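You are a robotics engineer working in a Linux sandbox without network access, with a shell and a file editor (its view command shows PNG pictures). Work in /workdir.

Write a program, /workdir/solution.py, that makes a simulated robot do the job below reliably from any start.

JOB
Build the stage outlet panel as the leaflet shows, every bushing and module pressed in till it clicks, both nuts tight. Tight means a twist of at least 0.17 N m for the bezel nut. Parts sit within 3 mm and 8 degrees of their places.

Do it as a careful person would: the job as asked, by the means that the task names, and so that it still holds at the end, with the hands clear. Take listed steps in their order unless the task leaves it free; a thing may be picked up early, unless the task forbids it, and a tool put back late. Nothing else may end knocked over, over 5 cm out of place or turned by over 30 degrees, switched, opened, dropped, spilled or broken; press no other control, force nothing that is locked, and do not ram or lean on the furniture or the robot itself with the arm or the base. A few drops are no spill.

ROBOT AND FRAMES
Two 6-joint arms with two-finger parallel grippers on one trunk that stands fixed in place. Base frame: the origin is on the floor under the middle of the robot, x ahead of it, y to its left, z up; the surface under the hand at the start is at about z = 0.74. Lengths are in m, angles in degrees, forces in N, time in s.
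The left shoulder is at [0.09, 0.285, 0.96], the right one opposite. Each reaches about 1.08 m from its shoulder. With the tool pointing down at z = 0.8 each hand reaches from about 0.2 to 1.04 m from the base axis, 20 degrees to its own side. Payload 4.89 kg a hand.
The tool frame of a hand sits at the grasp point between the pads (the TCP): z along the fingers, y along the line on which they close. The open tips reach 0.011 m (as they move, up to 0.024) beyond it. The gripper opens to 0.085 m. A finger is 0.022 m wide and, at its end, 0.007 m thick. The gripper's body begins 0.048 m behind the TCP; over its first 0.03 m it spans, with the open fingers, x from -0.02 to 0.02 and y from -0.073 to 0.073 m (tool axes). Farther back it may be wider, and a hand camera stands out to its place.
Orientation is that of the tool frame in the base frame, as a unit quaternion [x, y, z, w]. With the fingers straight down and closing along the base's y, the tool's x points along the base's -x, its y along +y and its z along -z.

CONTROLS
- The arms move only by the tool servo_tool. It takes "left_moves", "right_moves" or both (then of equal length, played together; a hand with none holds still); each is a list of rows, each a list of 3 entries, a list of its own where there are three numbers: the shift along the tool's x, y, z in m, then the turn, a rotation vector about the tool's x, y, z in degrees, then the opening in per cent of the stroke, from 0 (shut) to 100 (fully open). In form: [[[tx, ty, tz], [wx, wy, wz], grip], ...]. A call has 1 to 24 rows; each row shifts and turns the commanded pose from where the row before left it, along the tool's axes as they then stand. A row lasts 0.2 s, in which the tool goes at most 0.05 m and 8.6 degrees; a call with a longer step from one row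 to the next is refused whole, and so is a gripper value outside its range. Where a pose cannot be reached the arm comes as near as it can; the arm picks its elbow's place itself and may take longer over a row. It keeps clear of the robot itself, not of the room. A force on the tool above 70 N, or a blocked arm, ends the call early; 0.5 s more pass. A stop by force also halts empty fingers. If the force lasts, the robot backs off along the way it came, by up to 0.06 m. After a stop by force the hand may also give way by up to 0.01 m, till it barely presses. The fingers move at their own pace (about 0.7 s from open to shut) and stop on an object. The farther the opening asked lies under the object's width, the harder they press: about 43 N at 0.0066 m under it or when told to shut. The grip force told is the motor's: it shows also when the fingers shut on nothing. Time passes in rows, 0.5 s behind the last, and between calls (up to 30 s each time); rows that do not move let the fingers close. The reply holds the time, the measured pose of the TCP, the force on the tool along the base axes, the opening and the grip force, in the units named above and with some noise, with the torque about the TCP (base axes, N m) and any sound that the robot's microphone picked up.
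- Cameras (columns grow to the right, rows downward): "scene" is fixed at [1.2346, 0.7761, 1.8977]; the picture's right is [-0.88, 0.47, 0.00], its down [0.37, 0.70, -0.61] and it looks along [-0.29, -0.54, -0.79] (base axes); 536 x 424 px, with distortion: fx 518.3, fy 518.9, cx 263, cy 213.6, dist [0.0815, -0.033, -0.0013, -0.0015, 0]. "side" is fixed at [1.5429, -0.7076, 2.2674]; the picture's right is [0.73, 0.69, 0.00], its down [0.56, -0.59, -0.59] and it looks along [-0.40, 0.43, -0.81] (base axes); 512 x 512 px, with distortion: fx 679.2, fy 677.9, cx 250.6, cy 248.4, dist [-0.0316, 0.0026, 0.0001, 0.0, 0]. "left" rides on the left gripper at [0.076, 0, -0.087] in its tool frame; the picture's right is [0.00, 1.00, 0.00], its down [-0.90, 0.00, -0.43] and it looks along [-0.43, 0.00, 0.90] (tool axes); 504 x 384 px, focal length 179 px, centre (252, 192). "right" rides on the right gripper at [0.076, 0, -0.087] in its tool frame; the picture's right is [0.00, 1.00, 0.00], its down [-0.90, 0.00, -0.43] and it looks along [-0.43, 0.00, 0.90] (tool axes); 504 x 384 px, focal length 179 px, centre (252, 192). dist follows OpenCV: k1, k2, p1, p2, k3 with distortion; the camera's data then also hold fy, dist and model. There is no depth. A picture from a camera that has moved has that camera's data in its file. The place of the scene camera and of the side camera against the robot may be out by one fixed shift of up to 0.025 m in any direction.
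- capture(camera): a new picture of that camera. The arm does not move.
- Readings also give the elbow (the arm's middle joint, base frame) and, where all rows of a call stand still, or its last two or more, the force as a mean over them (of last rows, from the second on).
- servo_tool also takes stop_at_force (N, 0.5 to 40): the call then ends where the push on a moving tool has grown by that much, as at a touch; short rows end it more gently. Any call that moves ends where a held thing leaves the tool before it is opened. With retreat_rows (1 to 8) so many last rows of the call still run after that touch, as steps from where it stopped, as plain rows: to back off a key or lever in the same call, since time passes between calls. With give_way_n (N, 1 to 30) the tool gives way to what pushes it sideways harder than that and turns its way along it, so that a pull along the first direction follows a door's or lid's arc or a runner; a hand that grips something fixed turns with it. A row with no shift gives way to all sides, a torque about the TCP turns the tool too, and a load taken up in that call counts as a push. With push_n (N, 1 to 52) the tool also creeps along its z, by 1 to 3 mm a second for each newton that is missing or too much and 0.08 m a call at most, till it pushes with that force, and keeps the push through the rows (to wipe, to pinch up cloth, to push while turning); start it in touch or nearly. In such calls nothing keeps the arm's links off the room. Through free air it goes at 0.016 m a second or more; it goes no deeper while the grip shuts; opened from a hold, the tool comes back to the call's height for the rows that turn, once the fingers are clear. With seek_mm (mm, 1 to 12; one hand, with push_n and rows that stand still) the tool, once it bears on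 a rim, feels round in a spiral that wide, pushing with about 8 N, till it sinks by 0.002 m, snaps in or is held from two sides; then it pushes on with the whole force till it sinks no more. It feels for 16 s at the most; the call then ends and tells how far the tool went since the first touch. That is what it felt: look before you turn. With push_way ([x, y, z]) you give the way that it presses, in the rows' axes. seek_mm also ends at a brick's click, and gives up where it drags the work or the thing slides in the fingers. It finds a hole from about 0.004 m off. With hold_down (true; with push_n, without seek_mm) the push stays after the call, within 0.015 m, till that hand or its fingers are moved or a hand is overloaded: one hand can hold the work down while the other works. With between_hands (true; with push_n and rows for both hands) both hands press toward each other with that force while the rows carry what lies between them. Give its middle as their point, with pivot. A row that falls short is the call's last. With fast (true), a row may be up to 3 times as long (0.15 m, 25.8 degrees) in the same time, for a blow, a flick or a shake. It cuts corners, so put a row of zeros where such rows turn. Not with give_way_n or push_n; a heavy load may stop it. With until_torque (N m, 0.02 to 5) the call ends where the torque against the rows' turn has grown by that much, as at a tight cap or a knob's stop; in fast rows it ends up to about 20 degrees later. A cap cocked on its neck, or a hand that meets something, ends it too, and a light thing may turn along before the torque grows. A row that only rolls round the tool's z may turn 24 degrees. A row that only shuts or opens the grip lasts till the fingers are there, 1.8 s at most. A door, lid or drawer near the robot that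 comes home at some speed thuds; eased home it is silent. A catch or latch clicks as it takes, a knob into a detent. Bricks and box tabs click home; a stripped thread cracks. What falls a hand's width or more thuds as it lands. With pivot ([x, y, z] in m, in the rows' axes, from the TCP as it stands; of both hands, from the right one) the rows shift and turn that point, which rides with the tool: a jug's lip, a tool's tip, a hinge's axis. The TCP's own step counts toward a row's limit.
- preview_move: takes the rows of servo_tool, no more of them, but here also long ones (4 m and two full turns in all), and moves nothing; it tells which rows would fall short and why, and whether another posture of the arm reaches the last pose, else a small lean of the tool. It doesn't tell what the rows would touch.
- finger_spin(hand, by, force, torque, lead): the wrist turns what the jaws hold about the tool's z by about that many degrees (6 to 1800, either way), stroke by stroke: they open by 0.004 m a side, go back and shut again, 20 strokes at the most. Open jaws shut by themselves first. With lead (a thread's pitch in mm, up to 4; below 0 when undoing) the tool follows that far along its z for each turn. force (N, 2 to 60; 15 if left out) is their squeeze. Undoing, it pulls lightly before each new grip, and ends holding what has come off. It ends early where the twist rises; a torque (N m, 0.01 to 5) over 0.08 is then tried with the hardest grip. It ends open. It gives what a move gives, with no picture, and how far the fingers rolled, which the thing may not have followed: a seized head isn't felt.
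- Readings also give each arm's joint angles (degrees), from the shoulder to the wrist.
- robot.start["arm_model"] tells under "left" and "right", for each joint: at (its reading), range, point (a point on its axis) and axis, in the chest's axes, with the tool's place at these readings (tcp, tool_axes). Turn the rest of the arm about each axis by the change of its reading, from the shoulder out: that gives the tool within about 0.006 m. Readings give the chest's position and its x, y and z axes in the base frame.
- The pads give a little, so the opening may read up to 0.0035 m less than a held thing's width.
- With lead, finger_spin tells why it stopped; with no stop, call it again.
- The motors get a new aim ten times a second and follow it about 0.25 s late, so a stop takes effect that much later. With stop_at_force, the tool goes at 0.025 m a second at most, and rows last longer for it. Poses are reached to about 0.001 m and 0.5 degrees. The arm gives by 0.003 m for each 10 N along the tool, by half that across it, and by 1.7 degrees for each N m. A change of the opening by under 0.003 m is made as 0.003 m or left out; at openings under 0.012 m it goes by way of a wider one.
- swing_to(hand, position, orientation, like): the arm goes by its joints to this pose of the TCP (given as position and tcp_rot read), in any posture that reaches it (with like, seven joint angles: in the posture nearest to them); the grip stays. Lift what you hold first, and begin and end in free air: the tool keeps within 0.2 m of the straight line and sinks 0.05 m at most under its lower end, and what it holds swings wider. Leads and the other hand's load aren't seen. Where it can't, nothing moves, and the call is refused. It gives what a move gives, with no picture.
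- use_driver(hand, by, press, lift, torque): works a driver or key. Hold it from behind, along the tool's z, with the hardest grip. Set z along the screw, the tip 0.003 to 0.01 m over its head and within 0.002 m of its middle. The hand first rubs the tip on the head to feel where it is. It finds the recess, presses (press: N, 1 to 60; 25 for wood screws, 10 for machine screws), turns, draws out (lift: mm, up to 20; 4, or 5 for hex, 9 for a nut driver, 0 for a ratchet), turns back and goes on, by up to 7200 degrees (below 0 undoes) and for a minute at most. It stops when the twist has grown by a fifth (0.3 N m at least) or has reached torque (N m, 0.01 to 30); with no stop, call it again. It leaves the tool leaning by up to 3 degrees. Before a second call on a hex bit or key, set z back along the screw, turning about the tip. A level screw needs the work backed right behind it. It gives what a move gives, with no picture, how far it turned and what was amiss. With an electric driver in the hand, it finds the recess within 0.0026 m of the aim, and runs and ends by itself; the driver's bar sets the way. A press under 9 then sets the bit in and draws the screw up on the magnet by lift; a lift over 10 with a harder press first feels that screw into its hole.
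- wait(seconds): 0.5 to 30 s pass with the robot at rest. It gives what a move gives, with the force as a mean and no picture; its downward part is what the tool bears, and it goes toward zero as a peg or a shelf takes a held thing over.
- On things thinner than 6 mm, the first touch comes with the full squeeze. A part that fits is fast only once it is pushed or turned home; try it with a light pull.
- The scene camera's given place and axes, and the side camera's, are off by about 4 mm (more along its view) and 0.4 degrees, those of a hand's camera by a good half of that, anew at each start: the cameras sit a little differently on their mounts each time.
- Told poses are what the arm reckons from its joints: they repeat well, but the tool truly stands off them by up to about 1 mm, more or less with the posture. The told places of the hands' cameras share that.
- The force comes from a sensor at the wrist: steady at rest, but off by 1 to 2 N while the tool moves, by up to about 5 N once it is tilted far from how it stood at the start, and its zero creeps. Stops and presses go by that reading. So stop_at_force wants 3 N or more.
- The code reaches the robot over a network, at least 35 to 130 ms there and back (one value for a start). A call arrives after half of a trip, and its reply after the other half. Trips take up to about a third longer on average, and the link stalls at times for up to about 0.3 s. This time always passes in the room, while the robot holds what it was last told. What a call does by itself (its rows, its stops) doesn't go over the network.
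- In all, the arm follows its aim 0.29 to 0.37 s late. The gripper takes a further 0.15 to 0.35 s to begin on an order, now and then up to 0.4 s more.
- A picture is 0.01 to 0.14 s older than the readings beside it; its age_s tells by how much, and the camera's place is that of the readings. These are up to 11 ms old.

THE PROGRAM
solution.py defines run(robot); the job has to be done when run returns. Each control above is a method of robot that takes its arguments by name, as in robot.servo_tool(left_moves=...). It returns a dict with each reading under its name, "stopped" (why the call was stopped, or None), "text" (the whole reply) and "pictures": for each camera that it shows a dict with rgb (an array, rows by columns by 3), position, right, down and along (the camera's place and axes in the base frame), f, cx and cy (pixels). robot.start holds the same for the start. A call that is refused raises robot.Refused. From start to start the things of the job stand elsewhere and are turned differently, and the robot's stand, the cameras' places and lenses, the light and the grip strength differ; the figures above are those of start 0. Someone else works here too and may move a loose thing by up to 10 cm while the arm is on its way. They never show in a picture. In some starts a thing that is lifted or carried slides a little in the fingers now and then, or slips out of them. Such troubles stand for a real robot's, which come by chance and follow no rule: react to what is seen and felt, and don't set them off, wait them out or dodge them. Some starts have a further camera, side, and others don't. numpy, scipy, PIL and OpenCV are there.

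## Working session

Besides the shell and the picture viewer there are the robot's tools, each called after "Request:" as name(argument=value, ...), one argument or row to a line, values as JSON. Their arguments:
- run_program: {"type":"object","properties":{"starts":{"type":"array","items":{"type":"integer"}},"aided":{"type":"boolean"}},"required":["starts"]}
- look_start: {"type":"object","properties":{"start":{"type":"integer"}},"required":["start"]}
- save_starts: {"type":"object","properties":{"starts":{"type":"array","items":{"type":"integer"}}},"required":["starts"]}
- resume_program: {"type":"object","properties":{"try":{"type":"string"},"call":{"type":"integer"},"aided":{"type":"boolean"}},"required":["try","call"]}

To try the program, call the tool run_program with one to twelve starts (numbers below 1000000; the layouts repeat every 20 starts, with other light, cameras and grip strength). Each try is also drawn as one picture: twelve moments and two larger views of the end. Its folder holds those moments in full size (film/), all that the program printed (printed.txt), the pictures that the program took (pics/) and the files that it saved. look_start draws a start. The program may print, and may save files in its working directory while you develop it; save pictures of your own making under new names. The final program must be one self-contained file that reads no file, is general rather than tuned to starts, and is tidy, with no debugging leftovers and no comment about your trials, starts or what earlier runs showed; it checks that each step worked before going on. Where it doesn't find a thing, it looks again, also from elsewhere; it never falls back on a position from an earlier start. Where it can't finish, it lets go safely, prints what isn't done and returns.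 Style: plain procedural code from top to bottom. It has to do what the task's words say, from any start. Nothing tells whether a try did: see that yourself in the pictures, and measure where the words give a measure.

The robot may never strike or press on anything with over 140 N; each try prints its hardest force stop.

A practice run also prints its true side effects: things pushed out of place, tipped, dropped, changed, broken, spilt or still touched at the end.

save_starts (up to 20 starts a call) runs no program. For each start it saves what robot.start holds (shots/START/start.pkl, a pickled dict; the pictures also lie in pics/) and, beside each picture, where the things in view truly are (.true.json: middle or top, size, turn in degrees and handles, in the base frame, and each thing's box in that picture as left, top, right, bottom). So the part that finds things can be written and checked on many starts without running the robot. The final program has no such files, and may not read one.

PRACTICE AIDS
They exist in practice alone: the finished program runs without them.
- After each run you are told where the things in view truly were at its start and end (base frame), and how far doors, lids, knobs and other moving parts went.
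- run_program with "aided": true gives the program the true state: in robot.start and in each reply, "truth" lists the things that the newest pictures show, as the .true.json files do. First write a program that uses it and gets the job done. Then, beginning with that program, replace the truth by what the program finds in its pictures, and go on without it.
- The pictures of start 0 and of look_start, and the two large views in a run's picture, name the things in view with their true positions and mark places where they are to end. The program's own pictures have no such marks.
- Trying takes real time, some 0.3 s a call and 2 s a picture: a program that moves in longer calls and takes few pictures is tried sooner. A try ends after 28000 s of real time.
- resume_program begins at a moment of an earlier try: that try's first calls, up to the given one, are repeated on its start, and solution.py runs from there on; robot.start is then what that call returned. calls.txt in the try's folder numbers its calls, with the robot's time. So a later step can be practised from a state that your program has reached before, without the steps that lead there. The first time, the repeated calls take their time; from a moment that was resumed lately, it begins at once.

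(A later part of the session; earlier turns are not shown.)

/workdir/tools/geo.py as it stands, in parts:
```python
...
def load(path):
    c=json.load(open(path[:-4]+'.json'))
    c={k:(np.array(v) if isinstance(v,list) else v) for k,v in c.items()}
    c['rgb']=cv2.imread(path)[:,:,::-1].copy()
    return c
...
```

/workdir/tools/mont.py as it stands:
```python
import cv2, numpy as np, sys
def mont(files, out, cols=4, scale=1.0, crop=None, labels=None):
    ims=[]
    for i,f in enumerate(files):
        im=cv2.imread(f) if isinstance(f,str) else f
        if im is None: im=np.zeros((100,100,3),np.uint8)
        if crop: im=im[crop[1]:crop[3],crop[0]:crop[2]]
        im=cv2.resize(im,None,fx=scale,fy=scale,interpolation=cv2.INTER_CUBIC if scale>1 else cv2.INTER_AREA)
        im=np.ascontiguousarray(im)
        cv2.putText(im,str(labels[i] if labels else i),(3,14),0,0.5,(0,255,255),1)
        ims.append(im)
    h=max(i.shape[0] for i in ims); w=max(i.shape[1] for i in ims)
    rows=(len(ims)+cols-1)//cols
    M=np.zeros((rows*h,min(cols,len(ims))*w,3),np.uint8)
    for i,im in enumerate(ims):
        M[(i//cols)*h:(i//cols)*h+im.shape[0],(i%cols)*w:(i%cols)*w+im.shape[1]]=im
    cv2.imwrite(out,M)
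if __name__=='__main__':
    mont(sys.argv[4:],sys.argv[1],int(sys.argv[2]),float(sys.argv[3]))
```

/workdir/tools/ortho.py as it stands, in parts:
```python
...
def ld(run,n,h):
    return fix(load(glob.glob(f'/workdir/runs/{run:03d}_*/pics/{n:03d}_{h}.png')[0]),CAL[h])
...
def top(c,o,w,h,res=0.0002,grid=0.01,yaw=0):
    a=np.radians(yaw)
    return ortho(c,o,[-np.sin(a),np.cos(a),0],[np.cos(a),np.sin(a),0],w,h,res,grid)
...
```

View /workdir/v/a.png

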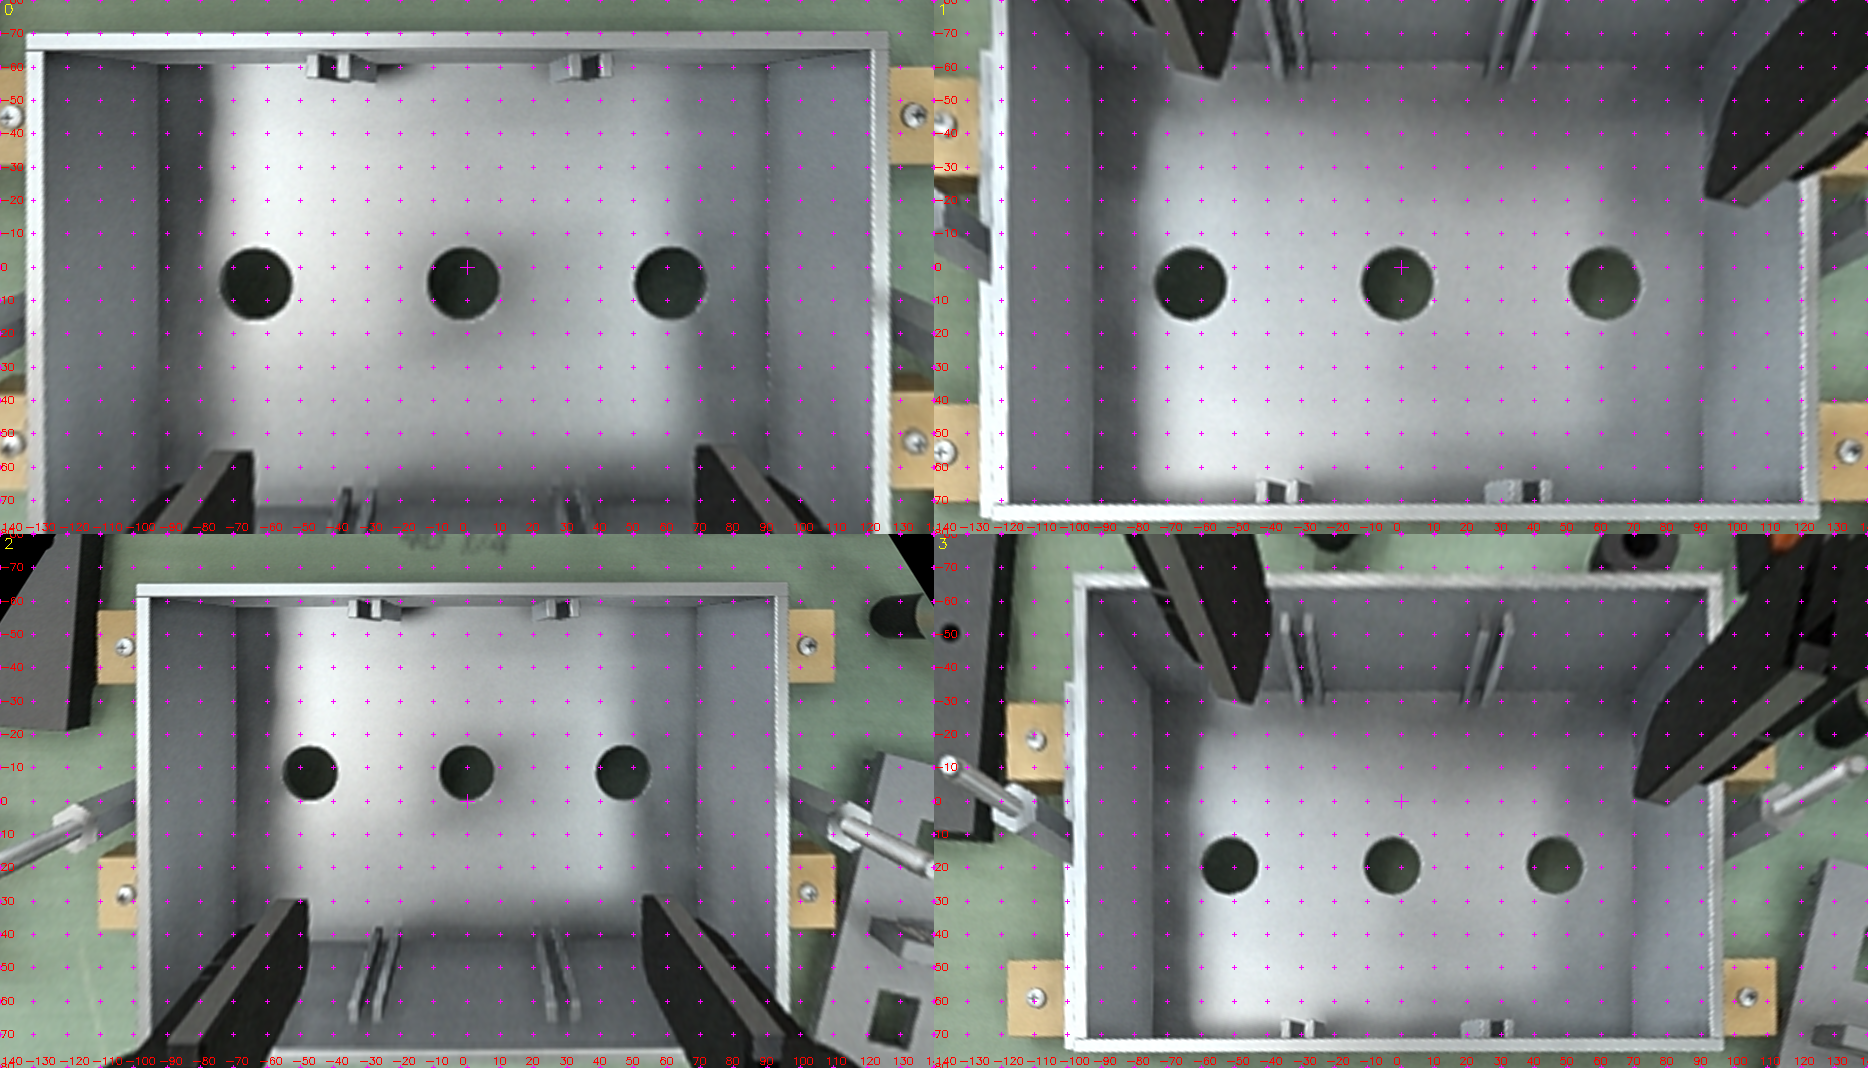

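```bash
cd /workdir; python3 - <<'E'
import sys; sys.path.insert(0,'/workdir/tools')
from ortho import *
ims=[]
for s in range(20):
    a=top(load(f'shots/{s}/pics/000_left.png'),[.75,.25,.74],.6,.8,0.0028,0.1)
    b=top(load(f'shots/{s}/pics/000_right.png'),[.75,-.25,.74],.6,.8,0.0028,0.1)
    ims.append(np.hstack([b,a]))
mont(ims,'v/a.png',4)
E
```

```text
(no output)
```

View /workdir/v/a.png

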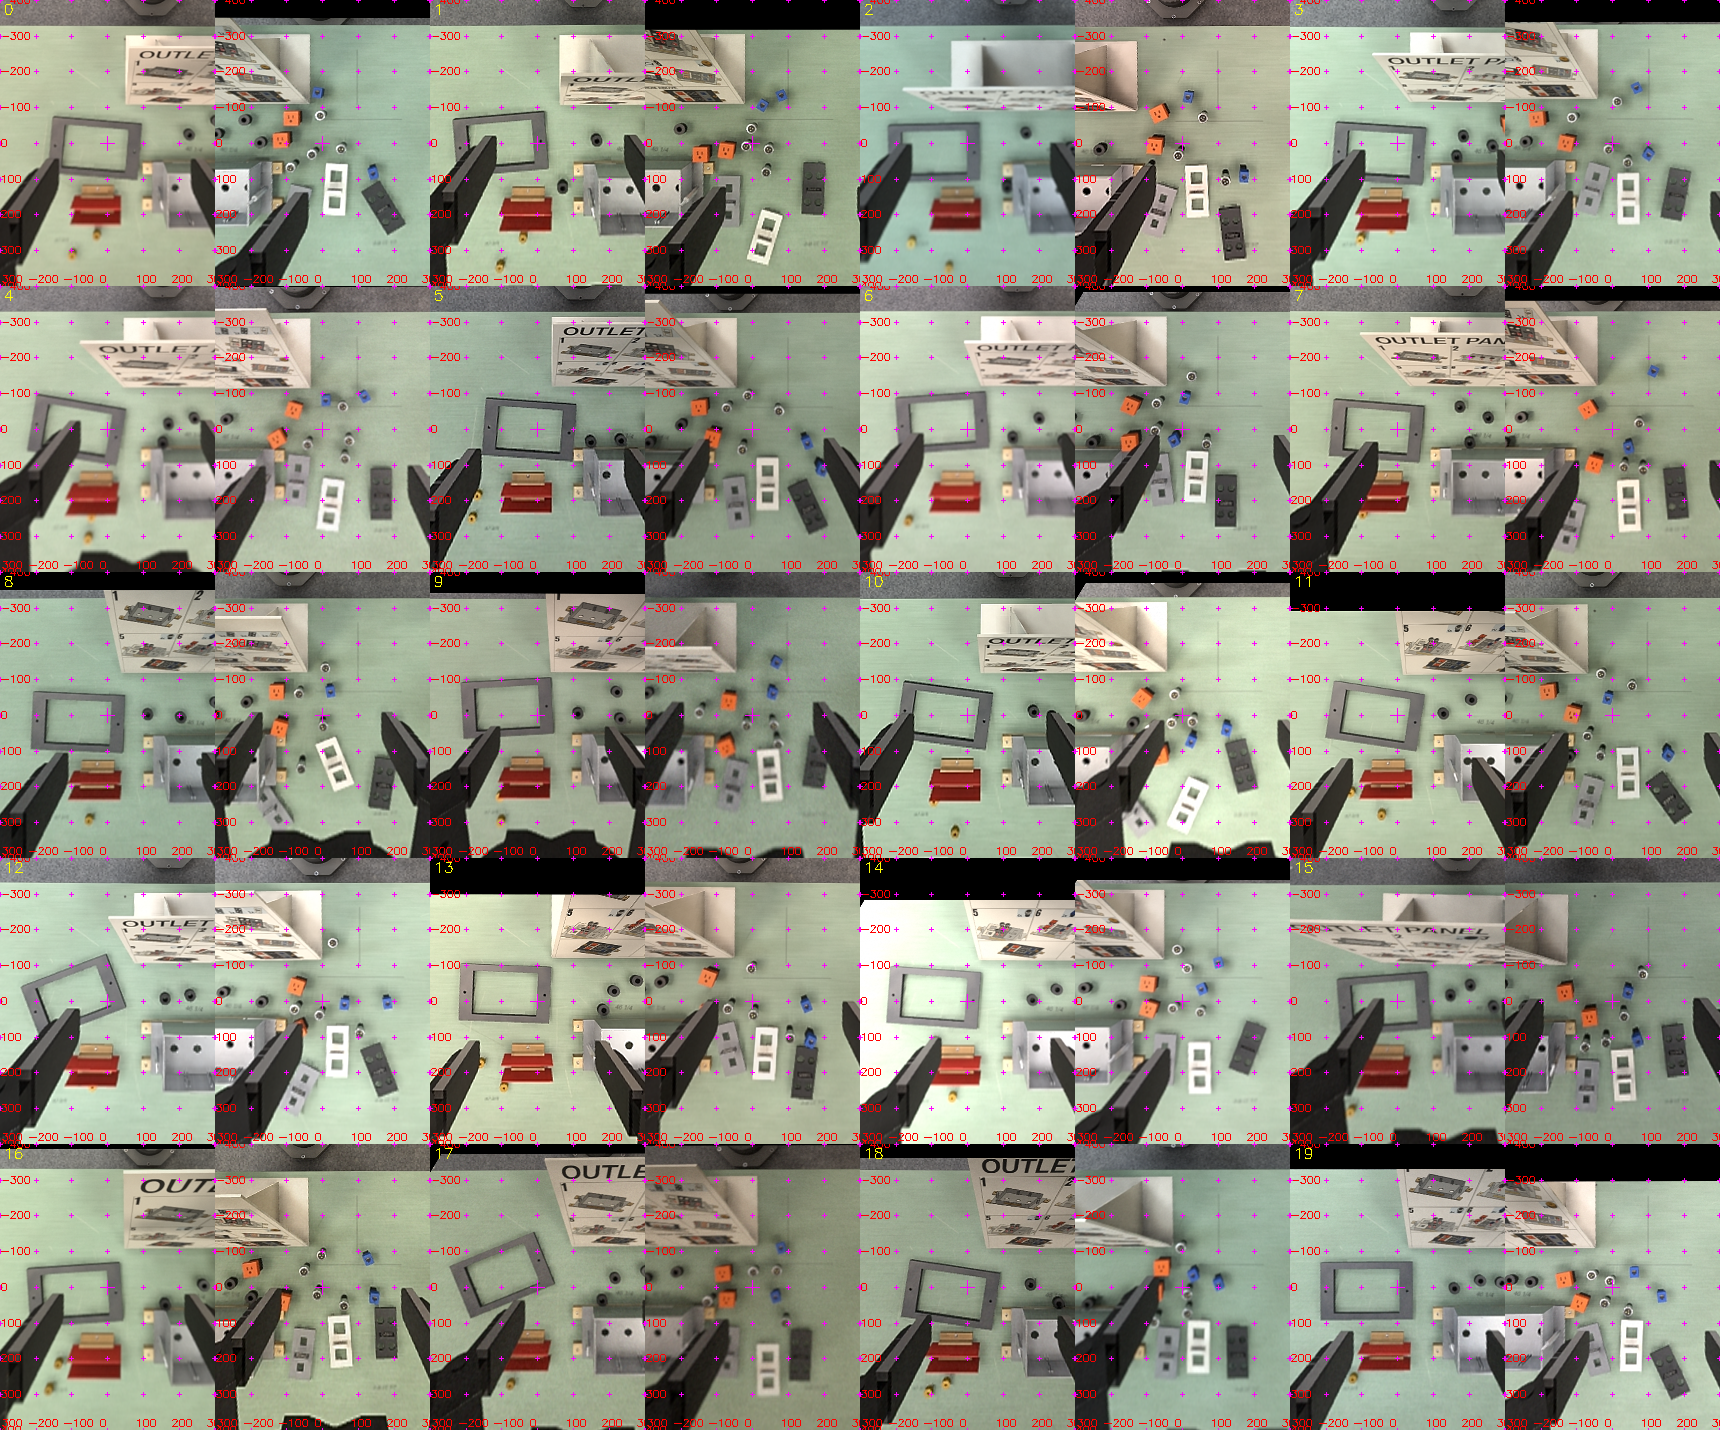

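```bash
cd /workdir; cat > /tmp/k.py <<'E'
import sys; sys.path.insert(0,'/workdir/tools')
from ortho import *
DOWN=Rot.from_quat([0,1,0,0])
def rot(q): return Rot.from_rotvec([q[5],-q[4],0],degrees=True)*Rot.from_euler('z',q[3],degrees=True)*DOWN
def ik(s,q):
    B=np.array([.06,.42*s,.96]); z=rot(q).apply([0,0,1]); W=np.array(q[:3])-.242*z; d=W-B
    phi=np.arctan2(d[1],d[0])+s*np.arcsin(.134/np.hypot(*d[:2])); u=np.array([np.cos(phi),np.sin(phi),0]); n=np.array([-u[1],u[0],0])
    a=np.cross(z,n);a/=np.linalg.norm(a); W1=W+s*.134*n-.1*a; r=(W1-B)@u;h=W1[2]-B[2];L=np.hypot(r,h)
    if L>.817: return L,None
    el=np.arctan2(h,r)+np.arccos((.425**2+L*L-.392**2)/(2*.425*L)); E=B+.425*(u*np.cos(el)+[0,0,np.sin(el)])
    n=-s*n
    return L,[(B+.138*n,E+.138*n,.055),(E+.138*n,E,.06),(E+.007*n,W1+.007*n,.04),(W1,W1+.134*n,.045),(W1+.134*n,W,.045)]
def clear(caps,xb=.638,y0=-.2,y1=.215):
    o=[]
    for a,b,r in caps:
        P=np.linspace(a,b,60)-[xb,0,.74]; up=np.array([-.5,0,.866])
        Q=np.clip(P@up,0,.30)[:,None]*up; Q[:,1]=np.clip(P[:,1],y0,y1)
        o.append(np.linalg.norm(P-Q,axis=1).min()-r)
    return np.array(o)
if __name__=='__main__':
    print(ik(1,[0.6569, 0.4141, 1.1161,0,0,0])[1][0])
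    for q in ([.635,-.03,.82,0,-50,0],[.645,-.015,.812,0,-50,0],[.658,.007,.805,0,-50,0],[.65,.06,.82,0,-50,0],[.886,.003,.82,0,0,0]): print(q,clear(ik(1,q)[1]))
    for z in (.765,.80,.83,.87):
        print(z); ys=np.arange(-.24,.25,.03); print('     ',' '.join('%4d'%round(y*1000) for y in ys))
        for x in np.arange(.655,1.0,.03):
            print('%.3f'%x,' '.join('   .' if (c:=ik(1,[x,y,z,0,0,0])[1]) is None else '%4d'%(clear(c).min()*1000) for y in ys))
    a=ld(3,22,'left');b=ld(3,20,'left')
    k=1965/1904/1.3
    print(tri([(a,[335*k,(688-483.5)*k]),(b,[(1815-1269.3)*k,203*k])]))
    c=ld(3,15,'left');print(onz(c,[[176*k,181*k],[449*k,180*k]],.742))
E
python3 /tmp/k.py
```

```text
(array([0.0896, 0.2852, 0.96  ]), array([0.1776, 0.3046, 1.3753]), 0.055)
[0.635, -0.03, 0.82, 0, -50, 0] [0.0548 0.0208 0.0191 0.2139 0.2139]
[0.645, -0.015, 0.812, 0, -50, 0] [0.0454 0.0148 0.0179 0.2185 0.2185]
[0.658, 0.007, 0.805, 0, -50, 0] [0.0345 0.0088 0.0223 0.2262 0.2262]
[0.65, 0.06, 0.82, 0, -50, 0] [0.0952 0.083  0.0891 0.2266 0.2266]Traceback (most recent call last):
  File "/tmp/k.py", line 22, in <module>
    for q in ([.635,-.03,.82,0,-50,0],[.645,-.015,.812,0,-50,0],[.658,.007,.805,0,-50,0],[.65,.06,.82,0,-50,0],[.886,.003,.82,0,0,0]): print(q,clear(ik(1,q)[1]))
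                                                                                                                                               ~~~~~^^^^^^^^^^^^
  File "/tmp/k.py", line 15, in clear
    for a,b,r in caps:
                 ^^^^
TypeError: 'NoneType' object is not iterable
```

```bash
cd /workdir; sed -i 's/,\[.886,.003,.82,0,0,0\]//' /tmp/k.py; python3 /tmp/k.py; cat runs/003_start0/pics/010_left.json
```

```text
(array([0.0896, 0.2852, 0.96  ]), array([0.1776, 0.3046, 1.3753]), 0.055)
[0.635, -0.03, 0.82, 0, -50, 0] [0.0548 0.0208 0.0191 0.2139 0.2139]
[0.645, -0.015, 0.812, 0, -50, 0] [0.0454 0.0148 0.0179 0.2185 0.2185]
[0.658, 0.007, 0.805, 0, -50, 0] [0.0345 0.0088 0.0223 0.2262 0.2262]
[0.65, 0.06, 0.82, 0, -50, 0] [0.0952 0.083  0.0891 0.2266 0.2266]
0.765
      -240 -210 -180 -150 -120  -90  -60  -30    0   30   60   90  120  150  180  210  240
0.655   21   33   33   31   30   28   27   25   24   23   21   20   19   18   17   17   24
0.685    4   27   40   49   55   53   52   51   49   48   47   46   45   44   43   43   48
0.715    .    7   31   45   55   62   66   69   71   72   73   72   71   70   69   69   73
0.745    .    .    7   33   49   59   67   72   76   79   85   93   96   96   95   95   98
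0.775    .    .    .    1   31   49   61   70   76   83   91  101  111  122  121  121  123
0.805    .    .    .    .  -12   25   46   60   72   83   93  105  117  129  143  147  149
0.835    .    .    .    .    .    .   12   40   59   76   90  104  118  132  146  161  169
0.865    .    .    .    .    .    .    .   -3   31   57   76   92  105  116  125  133  141
0.895    .    .    .    .    .    .    .    .    .   -5   25   47   64   77   88   99  108
0.925    .    .    .    .    .    .    .    .    .    .    .    .    4   25   41   56   69
0.955    .    .    .    .    .    .    .    .    .    .    .    .    .    .    .   -7   15
0.985    .    .    .    .    .    .    .    .    .    .    .    .    .    .    .    .    .
0.8
      -240 -210 -180 -150 -120  -90  -60  -30    0   30   60   90  120  150  180  210  240
0.655   43   52   50   49   47   46   44   43   41   40   39   38   37   36   35   35   40
0.685   24   48   62   71   72   71   70   68   67   66   64   63   62   62   61   60   65
0.715    .   26   51   66   76   83   87   90   91   91   90   89   88   87   87   86   90
0.745    .    .   24   52   68   79   87   92   96   99  104  110  114  113  113  112  115
0.775    .    .    .   16   49   68   80   89   96  102  109  118  127  138  138  138  140
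0.805    .    .    .    .   -3   41   63   78   90  100  111  121  132  144  157  164  166
0.835    .    .    .    .    .    .   26   56   76   92  106  119  132  146  159  173  186
0.865    .    .    .    .    .    .    .   -6   42   70   91  108  121  132  141  150  158
0.895    .    .    .    .    .    .    .    .    .   -5   35   60   78   92  104  114  124
0.925    .    .    .    .    .    .    .    .    .    .    .    .   12   37   54   69   83
0.955    .    .    .    .    .    .    .    .    .    .    .    .    .    .    .   -3   23
0.985    .    .    .    .    .    .    .    .    .    .    .    .    .    .    .    .    .
0.83
      -240 -210 -180 -150 -120  -90  -60  -30    0   30   60   90  120  150  180  210  240
0.655   62   68   67   66   64   63   62   61   59   58   57   56   55   55   54   54   58
0.685   38   66   80   89   88   86   85   84   82   81   80   79   78   77   77   76   80
0.715    .   39   68   84   94  101  105  108  107  106  105  104  103  102  102  101  104
0.745    .    .   35   67   85   96  104  110  113  117  121  127  129  128  128  127  130
0.775    .    .    .   24   63   83   96  105  112  119  126  134  142  153  153  153  155
0.805    .    .    .    .    .   53   77   93  105  116  126  136  146  158  170  179  181
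0.835    .    .    .    .    .    .   34   68   89  106  120  133  146  158  172  185  199
0.865    .    .    .    .    .    .    .    .   47   78  101  119  133  145  154  163  171
0.895    .    .    .    .    .    .    .    .    .    .   40   68   88  103  115  126  135
0.925    .    .    .    .    .    .    .    .    .    .    .    .   11   43   63   78   92
0.955    .    .    .    .    .    .    .    .    .    .    .    .    .    .    .    .   25
0.985    .    .    .    .    .    .    .    .    .    .    .    .    .    .    .    .    .
0.87
      -240 -210 -180 -150 -120  -90  -60  -30    0   30   60   90  120  150  180  210  240
0.655   84   97   96   95   94   93   92   91   90   89   88   88   87   86   86   86   89
0.685   49   87  104  114  113  112  111  109  108  107  107  106  105  104  104  103  106
0.715    .   48   87  106  118  125  131  131  130  129  128  127  126  125  125  125  127
0.745    .    .   38   84  105  118  127  134  138  141  146  150  150  149  148  148  150
0.775    .    .    .    .   77  101  116  127  135  142  149  156  164  174  173  173  175
0.805    .    .    .    .    .   63   93  111  125  136  147  157  167  177  189  199  201
0.835    .    .    .    .    .    .   24   80  105  123  138  151  164  176  189  202  213
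0.865    .    .    .    .    .    .    .    .   44   85  111  130  146  158  168  177  184
0.895    .    .    .    .    .    .    .    .    .    .   34   73   96  113  126  138  148
0.925    .    .    .    .    .    .    .    .    .    .    .    .    .   42   68   86  101
0.955    .    .    .    .    .    .    .    .    .    .    .    .    .    .    .    .    .
0.985    .    .    .    .    .    .    .    .    .    .    .    .    .    .    .    .    .
[0.5017 0.1683 1.0072]
[[ 0.6535 -0.2534  0.742 ]
 [ 0.6519  0.178   0.742 ]]
{"position": [0.8094, 0.0018, 0.9068], "right": [0.0003, 0.9999, -0.0105], "down": [0.8937, 0.0045, 0.4485], "along": [0.4485, -0.0095, -0.8937], "f": 178.9, "cx": 252.0, "cy": 192.0, "age_s": 0.027}
```

```bash
cd /workdir; cat > dev/lib1.py <<'E'
import numpy as np, pickle, json, time
from scipy.spatial.transform import Rotation as Rot
np.set_printoptions(precision=4,suppress=True,linewidth=170)
S={'cmd':{},'g':{'left':100,'right':100},'log':[]}
DOWN=Rot.from_quat([0,1,0,0])
SIDE={'left':1,'right':-1}
def rot(q): return Rot.from_rotvec([q[5],-q[4],0],degrees=True)*Rot.from_euler('z',q[3],degrees=True)*DOWN
def ik(s,q):
    B=np.array([.06,.42*s,.96]); z=rot(q).apply([0,0,1]); W=np.array(q[:3])-.242*z; d=W-B
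    phi=np.arctan2(d[1],d[0])+s*np.arcsin(.134/np.hypot(*d[:2])); u=np.array([np.cos(phi),np.sin(phi),0]); n=np.array([-u[1],u[0],0])
    a=np.cross(z,n);a/=np.linalg.norm(a); W1=W+s*.134*n-.1*a; r=(W1-B)@u;h=W1[2]-B[2];L=np.hypot(r,h)
    if L>.815: return L,None
    el=np.arctan2(h,r)+np.arccos((.425**2+L*L-.392**2)/(2*.425*L)); E=B+.425*(u*np.cos(el)+[0,0,np.sin(el)])
    n=-s*n
    return L,[(B+.138*n,E+.138*n,.055),(E+.138*n,E,.06),(E+.007*n,W1+.007*n,.04),(W1,W1+.134*n,.045),(W1+.134*n,W,.045)]
def clear(caps,xb=.638,y0=-.2,y1=.215):
    o=[]
    for a,b,r in caps:
        P=np.linspace(a,b,60)-[xb,0,.74]; up=np.array([-.5,0,.866])
        Q=np.clip(P@up,0,.30)[:,None]*up; Q[:,1]=np.clip(P[:,1],y0,y1)
        o.append(np.linalg.norm(P-Q,axis=1).min()-r)
    return np.array(o)
def note(r):
    S['r']={**S.get('r',{}),**r}
    S['log'].append({k:v for k,v in r.items() if k!='pictures'})
    return r
def meas(h):
    r=S['r']; R=Rot.from_quat(r[h+'_tcp_rot']); z=R.apply([0,0,1])
    s=np.hypot(z[0],z[1]); lean=z[:2]/max(s,1e-9)*np.degrees(np.arctan2(s,-z[2]))
    yaw=(Rot.from_rotvec([lean[1],-lean[0],0],degrees=True).inv()*R*DOWN.inv()).as_rotvec(degrees=True)[2]
    j=r[h+'_joint angles']; y0=SIDE[h]*(j[6]-j[0]); yaw+=360*np.round((y0-yaw)/360)
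    return np.array([*r[h+'_position'],yaw,*lean])
def begin(robot):
    S['robot']=robot; note(robot.start)
    for h in SIDE: S['cmd'][h]=meas(h)
def rows_to(q0,q1,g,step,ang):
    d=q1-q0
    n=max(1,int(np.ceil(np.linalg.norm(d[:3])/step-1e-9)),int(np.ceil((abs(d[3])+np.hypot(d[4],d[5]))/ang-1e-9)))
    rows=[]
    for i in range(n):
        a,b=q0+d*i/n,q0+d*(i+1)/n; Ra=rot(a).inv()
        rows.append([Ra.apply(b[:3]-a[:3]).tolist(),(Ra*rot(b)).as_rotvec(degrees=True).tolist(),float(g)])
    return rows
KNOWN=('t:','left_','right_','chest','left joints allow','right joints allow')
def show(tag,h,r):
    extra=[l for l in r['text'].split('\n') if not l.startswith(KNOWN)]
    e=meas(h)-S['cmd'][h]; e[:3]*=1000
    print(tag,h[0],meas(h),'err',e.round(1),'F',r[h+'_ft_force'],'T',r[h+'_wrist_torque'],'op',r[h+'_opening'],r[h+'_grip_force'],'t',r['t'],*extra)
def move(h,q=None,g=None,step=0.045,ang=8.0,still=0,d=None,**kw):
    q0=S['cmd'][h]
    q=q0.copy() if q is None else np.array(list(q)+list(q0[len(q):]),float)
    if d is not None: q[:len(d)]+=d
    if g is not None: S['g'][h]=min(100,g/0.085*100)
    g=S['g'][h]
    for a in np.linspace(q0,q,8)[1:]:
        L,c=ik(SIDE[h],a)
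        assert c is not None and clear(c).min()>0.03,('unreachable',a,L,c and clear(c))
    rows=rows_to(q0,q,g,step,ang)+[[[0,0,0],[0,0,0],g]]*still
    for i in range(0,len(rows),24):
        r=note(S['robot'].servo_tool(**{h+'_moves':rows[i:i+24]},**kw))
        if r['stopped']: break
    S['cmd'][h]=q
    show('move',h,r)
    if r['stopped'] or 'push_n' in kw or 'give_way_n' in kw: S['cmd'][h]=meas(h)
    else: assert np.linalg.norm(meas(h)[:3]-q[:3])<0.02
    return r
def cap(c):
    r=note(S['robot'].capture(camera=c)); return r['pictures'][c]
def dump(): pickle.dump(S['log'],open('log.pkl','wb'))
E
cat > dev/e3.py <<'E'
def run(robot):
    begin(robot)
    rng=np.random.default_rng(0)
    move('right',[0.6,-0.45,1.12,0,0,0])
    move('left',[0.78,0.3,1.1,0,0,0])
    for i in range(5):
        move('left',[0.78,0.3,0.9,rng.uniform(-40,40),15,0])
        move('left',[0.88,0.03*rng.normal(),0.87,0,15,0],still=(0,2,4,8,3)[i])
        move('left',still=2)
        move('left',d=[0,0,-0.01],step=0.002)
        move('left',d=[0,0,-0.01],step=0.002,stop_at_force=4)
    move('left',[0.85,0.2,0.88,0,0,0])
    for q in ([0.95,0.294,0.80,0,0,0],[0.94,0.185,0.81,0,10,0],[0.96,0.426,0.81,0,10,0],[0.96,0.426,0.79,0,45,0],[0.88,0.426,0.80,0,45,0],[0.86,0.294,0.80,0,45,0],[0.82,0.22,0.80,0,45,0],[0.78,0.15,0.81,0,45,0],[0.78,0.05,0.79,0,45,0],[0.78,-0.02,0.78,0,45,0],[0.78,0.0,0.80,0,0,0],[0.79,0.13,0.83,0,0,0],[0.81,0.18,0.80,0,0,0],[0.85,0.25,0.80,0,0,0],[0.895,0.398,0.795,0,0,0],
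        [0.88,0.40,0.81,-90,0,0],[0.92,0.42,0.78,-90,0,-55],[0.82,0.36,0.80,-90,0,-55],[0.875,0.27,0.79,-90,0,-55],[0.92,0.18,0.80,-90,0,-50],[0.73,0.2,0.81,-90,0,-45],[0.73,0.12,0.81,-90,0,-45],[0.73,0.1,0.81,-90,0,0],[0.875,0.22,0.80,-90,0,0]):
        move('left',q,still=3); cap('left')
    dump()
E
cat dev/lib1.py dev/e3.py > solution.py
```

```text
(no output)
```

Request:
run_program(
  starts=[0],
  aided=true,
)

```text
start 0: the program crashed; ended at 69 s after 40 calls; force stops 0; side effects: none; picture: runs/005_start0/film.png
truly, at the start (base frame, m): barrier strip middle [0.935, -0.275, 0.765], turned 90.0 degrees; barrier strip middle [0.895, -0.275, 0.765], turned 90.0 degrees; power faceplate middle [0.875, 0.294, 0.751], turned 86.0 degrees; audio faceplate middle [0.927, 0.426, 0.751], turned 122.0 degrees; data faceplate middle [0.934, 0.185, 0.751], turned 76.0 degrees; panel bezel middle [0.762, -0.283, 0.745], turned 85.0 degrees; cable bushing middle [0.682, 0.051, 0.749], turned 59.0 degrees; cable bushing middle [0.72, -0.024, 0.749], turned 120.0 degrees; cable bushing middle [0.743, 0.094, 0.749], turned 113.0 degrees; power module middle [0.732, 0.158, 0.756], turned 92.0 degrees; power module middle [0.675, 0.185, 0.756], turned 90.0 degrees; audio module middle [0.803, 0.184, 0.756], turned 108.0 degrees; audio module middle [0.769, 0.239, 0.756], turned 93.0 degrees; audio module middle [0.668, 0.261, 0.756], turned 60.0 degrees; audio module middle [0.756, 0.315, 0.756], turned 83.0 degrees; data module middle [0.819, 0.398, 0.756], turned 106.0 degrees
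truly, at the end (base frame, m): barrier strip middle [0.935, -0.275, 0.765], turned 90.0 degrees; barrier strip middle [0.895, -0.275, 0.765], turned 90.0 degrees; power faceplate middle [0.875, 0.294, 0.751], turned 86.0 degrees; audio faceplate middle [0.927, 0.426, 0.751], turned 122.0 degrees; data faceplate middle [0.934, 0.185, 0.751], turned 76.0 degrees; panel bezel middle [0.762, -0.283, 0.745], turned 85.0 degrees; cable bushing middle [0.682, 0.051, 0.749], turned 59.0 degrees; cable bushing middle [0.72, -0.024, 0.749], turned 120.0 degrees; cable bushing middle [0.743, 0.094, 0.749], turned 113.0 degrees; power module middle [0.732, 0.158, 0.756], turned 92.0 degrees; power module middle [0.675, 0.185, 0.756], turned 90.0 degrees; audio module middle [0.803, 0.184, 0.756], turned 108.0 degrees; audio module middle [0.769, 0.239, 0.756], turned 93.0 degrees; audio module middle [0.668, 0.261, 0.756], turned 60.0 degrees; audio module middle [0.756, 0.315, 0.756], turned 83.0 degrees; data module middle [0.819, 0.398, 0.756], turned 106.0 degrees
4 -0.2  2.7 -0.  -0.  -0.4] F [0.7, 0.5, 0.4] T [-0.07, 0.11, -0.01] op 0.0853 0.0 t 46.6
move l [ 0.8799 -0.0379  0.8725  0.     14.9319  0.    ] err [-0.1  0.1  2.5  0.  -0.1  0. ] F [1.1, 1.1, 0.4] T [-0.15, 0.19, -0.05] op 0.0853 0.1 t 49.5
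move l [ 0.8799 -0.0378  0.8723  0.     14.9319  0.    ] err [-0.1  0.2  2.3  0.  -0.1  0. ] F [1.1, 1.3, 0.3] T [-0.18, 0.18, -0.05] op 0.0853 0.2 t 50.8
move l [ 0.8799 -0.0379  0.862   0.     14.8184  0.    ] err [-0.1  0.1  2.   0.  -0.2  0. ] F [1.4, 0.7, 0.6] T [-0.11, 0.22, -0.03] op 0.0853 0.0 t 52.5
move l [ 0.8799 -0.038   0.8522  0.     14.8184  0.    ] err [-0.1 -0.   2.2  0.  -0.2  0. ] F [0.9, 0.9, -0.1] T [-0.12, 0.14, -0.02] op 0.0853 0.1 t 54.2
move l [ 0.85    0.2009  0.8819 -0.2292 -0.1148 -0.1144] err [ 0.   0.9  1.9 -0.2 -0.1 -0.1] F [0.3, 0.5, 0.1] T [-0.07, 0.03, 0.01] op 0.0853 0.0 t 56.1
move l [ 0.9501  0.2944  0.8023 -0.2292 -0.1146  0.0002] err [ 0.1  0.4  2.3 -0.2 -0.1  0. ] F [0.6, 1.0, 0.3] T [-0.15, 0.09, 0.01] op 0.0853 0.0 t 58.1
move l [ 0.9402  0.1859  0.812  -0.1151  9.8698 -0.1247] err [ 0.2  0.9  2.  -0.1 -0.1 -0.1] F [0.6, 1.3, 0.0] T [-0.17, 0.09, -0.04] op 0.0853 0.1 t 60.1
move l [ 0.9603  0.4265  0.8122 -0.1151  9.87   -0.0099] err [ 0.3  0.5  2.2 -0.1 -0.1 -0. ] F [0.9, 1.0, 0.4] T [-0.14, 0.14, -0.03] op 0.0853 0.0 t 62.7
move l [ 0.9603  0.4263  0.7921  0.     44.9223 -0.1176] err [ 0.3  0.3  2.1  0.  -0.1 -0.1] F [1.2, 1.4, -0.1] T [-0.14, 0.15, -0.16] op 0.0853 0.0 t 65.1
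move l [ 0.8802  0.4262  0.8021  0.     44.9223 -0.1176] err [ 0.2  0.2  2.1  0.  -0.1 -0.1] F [1.4, 1.0, 0.0] T [-0.1, 0.18, -0.13] op 0.0853 0.1 t 66.9
move l [ 0.8603  0.2946  0.8026  0.     44.9223 -0.1176] err [ 0.3  0.6  2.6  0.  -0.1 -0.1] F [1.1, 1.4, -0.2] T [-0.14, 0.13, -0.16] op 0.0853 0.1 t 68.8
Traceback (most recent call last):
  File "solution.py", line 84, in run
    move('left',q,still=3); cap('left')
    ~~~~^^^^^^^^^^^^^^^^^^
  File "solution.py", line 57, in move
    assert c is not None and clear(c).min()>0.03,('unreachable',a,L,c and clear(c))
           ^^^^^^^^^^^^^^^^^^^^^^^^^^^^^^^^^^^^^
AssertionError: ('unreachable', array([ 0.8429,  0.2623,  0.8   ,  0.    , 45.    ,  0.    ]), np.float64(0.5498643429250322), array([0.1933, 0.1957, 0.1445, 0.0245, 0.0245]))
```

```bash
cd /workdir; head -28 runs/005_start0/printed.txt | sed 's/ T .*//'; ls runs/005_start0 runs/005_start0/pics/*.png | xargs -n1 basename | tr '\n' ' '
```

```text
move r [ 0.6002 -0.4498  1.1201  0.      0.      0.    ] err [0.2 0.2 0.1 0.  0.  0. ] F [0.0, -0.6, -0.2]
move l [ 0.7799  0.2996  1.0998 -0.1146  0.      0.    ] err [-0.1 -0.4 -0.2 -0.1  0.   0. ] F [0.2, 0.3, 0.1]
move l [ 0.7797  0.3     0.9005 11.2257 15.0203 -0.1399] err [-0.3  0.   0.5  0.3  0.  -0.1] F [0.5, 0.8, 0.6]
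move l [ 0.8811 -0.0034  0.8696  0.1156 15.0606 -0.0998] err [ 1.1  0.6 -0.4  0.1  0.1 -0.1] F [0.7, 0.8, 0.0]
move l [ 0.8805 -0.0042  0.8695  0.1156 15.0606 -0.0998] err [ 0.5 -0.2 -0.5  0.1  0.1 -0.1] F [0.4, 1.2, -0.1]
move l [ 0.8805 -0.0043  0.8599  0.1156 15.0606 -0.0998] err [ 0.5 -0.3 -0.1  0.1  0.1 -0.1] F [0.5, 1.0, 1.0]
move l [ 0.8806 -0.0044  0.8502  0.1156 15.0606 -0.0998] err [ 0.6 -0.4  0.2  0.1  0.1 -0.1] F [0.2, 0.8, 0.3]
move l [  0.7801   0.3      0.9001 -36.7968  14.8613  -0.0995] err [ 0.1  0.   0.1 -0.1 -0.1 -0.1] F [0.6, 0.6, 0.6]
move l [ 0.8793  0.0029  0.8702 -0.1155 14.9321  0.2147] err [-0.7 -0.2  0.2 -0.1 -0.1  0.2] F [0.5, 0.7, 0.1]
move l [ 0.8793  0.0032  0.8704 -0.1155 14.9321  0.2147] err [-0.7  0.1  0.4 -0.1 -0.1  0.2] F [0.4, 0.9, 0.0]
move l [ 0.8803  0.0028  0.8606 -0.1155 14.9321  0.2147] err [ 0.3 -0.3  0.6 -0.1 -0.1  0.2] F [0.9, 0.5, 0.3]
move l [ 0.8804  0.0027  0.851  -0.1155 14.9321  0.2147] err [ 0.4 -0.4  1.  -0.1 -0.1  0.2] F [0.6, 0.9, 0.5]
move l [ 0.7797  0.2999  0.9012 24.9322 14.7741 -0.2655] err [-0.3 -0.1  1.2 -0.1 -0.2 -0.3] F [0.4, 0.8, 0.0]
move l [ 0.88    0.0108  0.8707  0.1156 15.0605  0.0152] err [ 0.  -0.   0.7  0.1  0.1  0. ] F [0.8, 1.1, -0.4]
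move l [ 0.88    0.0105  0.8709  0.1156 15.0606 -0.0998] err [ 0.  -0.3  0.9  0.1  0.1 -0.1] F [1.0, 1.3, 0.0]
move l [ 0.8799  0.0108  0.8612  0.1156 15.0605  0.0152] err [-0.1 -0.   1.2  0.1  0.1  0. ] F [0.9, 0.8, 0.1]
move l [ 0.88    0.0105  0.8517  0.1156 15.0605  0.0152] err [ 0.  -0.3  1.7  0.1  0.1  0. ] F [0.3, 1.1, 0.5]
move l [ 0.7793  0.3002  0.9021  8.3277 14.9894 -0.176 ] err [-0.7  0.2  2.1 -0.2 -0.  -0.2] F [1.3, 0.5, 0.3]
move l [ 0.8803  0.028   0.8724 -0.     14.9319 -0.1149] err [ 0.3 -0.4  2.4 -0.  -0.1 -0.1] F [0.6, 0.9, 0.3]
move l [ 0.8803  0.0281  0.8724 -0.     14.9319 -0.1149] err [ 0.3 -0.3  2.4 -0.  -0.1 -0.1] F [0.6, 0.8, 0.1]
move l [ 0.8799  0.0281  0.8623 -0.     14.9319 -0.1149] err [-0.1 -0.3  2.3 -0.  -0.1 -0.1] F [0.9, 1.0, 0.1]
move l [ 0.88    0.0281  0.8521 -0.     14.9319 -0.1149] err [ 0.  -0.3  2.1 -0.  -0.1 -0.1] F [0.7, 1.2, 0.3]
move l [ 0.7796  0.2998  0.9027  3.4679 14.9573 -0.352 ] err [-0.4 -0.2  2.7 -0.  -0.  -0.4] F [0.7, 0.5, 0.4]
move l [ 0.8799 -0.0379  0.8725  0.     14.9319  0.    ] err [-0.1  0.1  2.5  0.  -0.1  0. ] F [1.1, 1.1, 0.4]
move l [ 0.8799 -0.0378  0.8723  0.     14.9319  0.    ] err [-0.1  0.2  2.3  0.  -0.1  0. ] F [1.1, 1.3, 0.3]
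move l [ 0.8799 -0.0379  0.862   0.     14.8184  0.    ] err [-0.1  0.1  2.   0.  -0.2  0. ] F [1.4, 0.7, 0.6]
move l [ 0.8799 -0.038   0.8522  0.     14.8184  0.    ] err [-0.1 -0.   2.2  0.  -0.2  0. ] F [0.9, 0.9, -0.1]
move l [ 0.85    0.2009  0.8819 -0.2292 -0.1148 -0.1144] err [ 0.   0.9  1.9 -0.2 -0.1 -0.1] F [0.3, 0.5, 0.1]
000_left.png 000_right.png 000_scene.png 000_side.png 039_left.png 041_left.png 044_left.png 046_left.png 048_left.png 051_left.png 005_start0: calls.txt film film.png pics printed.txt solution.py 
```

```bash
cd /workdir; python3 - <<'E'
s=open('dev/lib1.py').read()
s=s.replace("    else: assert np.linalg.norm(meas(h)[:3]-q[:3])<0.02\n","    else:\n        assert np.linalg.norm(meas(h)[:3]-q[:3])<0.02\n        if np.linalg.norm(r[h+'_ft_force'])<3: S['cmd'][h]=q+0.35*(meas(h)-q)\n")
open('dev/lib1.py','w').write(s)
E
cat > dev/e3.py <<'E'
def run(robot):
    begin(robot)
    move('right',[0.6,-0.45,1.12,0,0,0])
    move('left',[0.78,0.3,1.1,0,0,0])
    move('left',[0.80,0.1,0.88,0,0,0])
    for q in ([0.78,0.0,0.80,0,0,0],[0.79,0.13,0.83,0,0,0],[0.81,0.18,0.80,0,0,0],[0.85,0.25,0.80,0,0,0],[0.895,0.398,0.795,0,0,0],
        [0.88,0.40,0.81,-90,0,0],[0.92,0.42,0.78,-90,0,-55],[0.82,0.36,0.80,-90,0,-55],[0.875,0.27,0.79,-90,0,-55],[0.92,0.18,0.80,-90,0,-50],[0.73,0.2,0.81,-90,0,-45],[0.73,0.12,0.81,-90,0,-45],[0.72,-0.03,0.80,-90,0,-45],[0.73,0.1,0.82,-90,0,0],[0.875,0.22,0.80,-90,0,0],[0.87,0.1,0.86,-90,0,-40],[0.865,0.05,0.83,-90,0,-45],[0.865,-0.03,0.83,-90,0,-45]):
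        move('left',q,still=3); cap('left')
    dump()
E
cat dev/lib1.py dev/e3.py > solution.py
```

```text
(no output)
```

Request:
run_program(
  starts=[0],
  aided=true,
)

```text
start 0: the program ran to its end; ended at 45 s after 39 calls; force stops 0; side effects: none; picture: runs/006_start0/film.png
truly, at the start (base frame, m): barrier strip middle [0.935, -0.275, 0.765], turned 90.0 degrees; barrier strip middle [0.895, -0.275, 0.765], turned 90.0 degrees; power faceplate middle [0.875, 0.294, 0.751], turned 86.0 degrees; audio faceplate middle [0.927, 0.426, 0.751], turned 122.0 degrees; data faceplate middle [0.934, 0.185, 0.751], turned 76.0 degrees; panel bezel middle [0.762, -0.283, 0.745], turned 85.0 degrees; cable bushing middle [0.682, 0.051, 0.749], turned 59.0 degrees; cable bushing middle [0.72, -0.024, 0.749], turned 120.0 degrees; cable bushing middle [0.743, 0.094, 0.749], turned 113.0 degrees; power module middle [0.732, 0.158, 0.756], turned 92.0 degrees; power module middle [0.675, 0.185, 0.756], turned 90.0 degrees; audio module middle [0.803, 0.184, 0.756], turned 108.0 degrees; audio module middle [0.769, 0.239, 0.756], turned 93.0 degrees; audio module middle [0.668, 0.261, 0.756], turned 60.0 degrees; audio module middle [0.756, 0.315, 0.756], turned 83.0 degrees; data module middle [0.819, 0.398, 0.756], turned 106.0 degrees
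truly, at the end (base frame, m): barrier strip middle [0.935, -0.275, 0.765], turned 90.0 degrees; barrier strip middle [0.895, -0.275, 0.765], turned 90.0 degrees; power faceplate middle [0.875, 0.294, 0.751], turned 86.0 degrees; audio faceplate middle [0.927, 0.426, 0.751], turned 122.0 degrees; data faceplate middle [0.934, 0.185, 0.751], turned 76.0 degrees; panel bezel middle [0.762, -0.283, 0.745], turned 85.0 degrees; cable bushing middle [0.682, 0.051, 0.749], turned 59.0 degrees; cable bushing middle [0.702, -0.102, 0.749], turned 120.0 degrees; cable bushing middle [0.743, 0.094, 0.749], turned 113.0 degrees; power module middle [0.732, 0.158, 0.756], turned 92.0 degrees; power module middle [0.675, 0.185, 0.756], turned 90.0 degrees; audio module middle [0.803, 0.184, 0.756], turned 108.0 degrees; audio module middle [0.769, 0.239, 0.756], turned 93.0 degrees; audio module middle [0.668, 0.261, 0.756], turned 60.0 degrees; audio module middle [0.756, 0.315, 0.756], turned 83.0 degrees; data module middle [0.794, 0.391, 0.752], turned 102.0 degrees
47] err [-0.2  0.4  0.6 -0.1  0.1 -0.1] F [0.1, 0.4, 0.2] T [-0.06, 0.03, 0.01] op 0.0853 0.1 t 11.3
move l [0.8496 0.2501 0.8005 0.4584 0.1146 0.0005] err [-0.4  0.1  0.5  0.5  0.1  0. ] F [0.2, 0.8, 0.4] T [-0.14, 0.03, -0.01] op 0.0853 0.0 t 13.1
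move l [0.8943 0.3986 0.7947 0.4584 0.1146 0.0005] err [-0.7  0.6 -0.3  0.5  0.1  0. ] F [-0.1, 0.3, 0.2] T [-0.07, -0.01, 0.0] op 0.0853 0.0 t 15.4
move l [  0.8797   0.4002   0.8106 -90.       0.       0.    ] err [-0.3  0.2  0.6 -0.   0.   0. ] F [0.8, 0.5, 0.2] T [-0.08, 0.11, -0.01] op 0.0853 0.1 t 19.1
move l [  0.9196   0.4204   0.7803 -89.7261   0.2156 -54.9771] err [-0.4  0.4  0.3  0.3  0.2  0. ] F [0.1, 1.3, -1.3] T [-0.22, -0.01, -0.05] op 0.0853 0.0 t 21.9
move l [  0.8195   0.36     0.8001 -89.9087  -0.2931 -54.9058] err [-0.5  0.   0.1  0.1 -0.3  0.1] F [0.3, 2.0, -0.9] T [-0.22, 0.02, -0.08] op 0.0853 0.1 t 23.9
move l [  0.8744   0.2696   0.7903 -89.9087  -0.0404 -54.9776] err [-0.6 -0.4  0.3  0.1 -0.   0. ] F [-0.1, 1.6, -1.2] T [-0.23, -0.02, -0.03] op 0.0853 0.0 t 25.9
move l [  0.9198   0.1799   0.8001 -90.1788  -0.4126 -50.0134] err [-0.2 -0.1  0.1 -0.2 -0.4 -0. ] F [0.1, 1.6, -1.4] T [-0.26, 0.0, -0.05] op 0.0853 0.2 t 27.8
move l [  0.7296   0.1999   0.8097 -89.9123   0.2007 -45.0464] err [-0.4 -0.1 -0.3  0.1  0.2 -0. ] F [0.4, 1.9, -1.1] T [-0.26, 0.03, -0.07] op 0.0853 0.1 t 30.2
move l [  0.7305   0.1198   0.8101 -89.9123   0.2007 -45.0464] err [ 0.5 -0.2  0.1  0.1  0.2 -0. ] F [0.1, 2.1, -0.8] T [-0.26, 0.01, -0.04] op 0.0853 0.0 t 32.0
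move l [  0.7189  -0.0298   0.7997 -89.8245   0.3185 -45.0022] err [-1.1  0.2 -0.3  0.2  0.3 -0. ] F [0.2, 1.7, -1.0] T [-0.24, 0.02, -0.05] op 0.0853 0.0 t 34.2
move l [  0.7306   0.0994   0.8199 -90.1621   0.       0.    ] err [ 0.6 -0.6 -0.1 -0.2  0.   0. ] F [0.4, 0.1, 0.0] T [-0.03, 0.04, 0.0] op 0.0853 0.1 t 36.7
move l [  0.8751   0.2198   0.7995 -90.1621   0.1621  -0.0002] err [ 0.1 -0.2 -0.5 -0.2  0.2 -0. ] F [-0.1, 0.3, -0.1] T [-0.04, -0.02, 0.0] op 0.0853 0.0 t 39.1
move l [  0.8701   0.1      0.8602 -90.2587  -0.1732 -40.0973] err [ 0.1  0.   0.2 -0.3 -0.2 -0.1] F [0.3, 1.5, -1.3] T [-0.25, 0.03, -0.07] op 0.0853 0.1 t 41.7
move l [  0.865    0.0501   0.8302 -89.8245   0.069  -45.0775] err [ 0.   0.1  0.2  0.2  0.1 -0.1] F [0.7, 1.4, -1.0] T [-0.2, 0.07, -0.11] op 0.0853 0.0 t 43.4
move l [  0.8643  -0.0303   0.8297 -89.8245  -0.014  -45.1525] err [-0.7 -0.3 -0.3  0.2 -0.  -0.2] F [0.7, 1.6, -0.6] T [-0.2, 0.06, -0.1] op 0.0853 0.1 t 45.2
```

```bash
cd /workdir; python3 - <<'E'
import sys,glob; sys.path.insert(0,'tools')
from mont import mont
f=sorted(glob.glob('runs/005_start0/pics/0[1-9]*_left.png'))+sorted(glob.glob('runs/006_start0/pics/*_left.png'))[1:]
mont(f,'v/a.png',4,1,crop=(10,0,494,300),labels=[a[5:8]+a[-13:-9] for a in f])
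E
```

```text
(no output)
```

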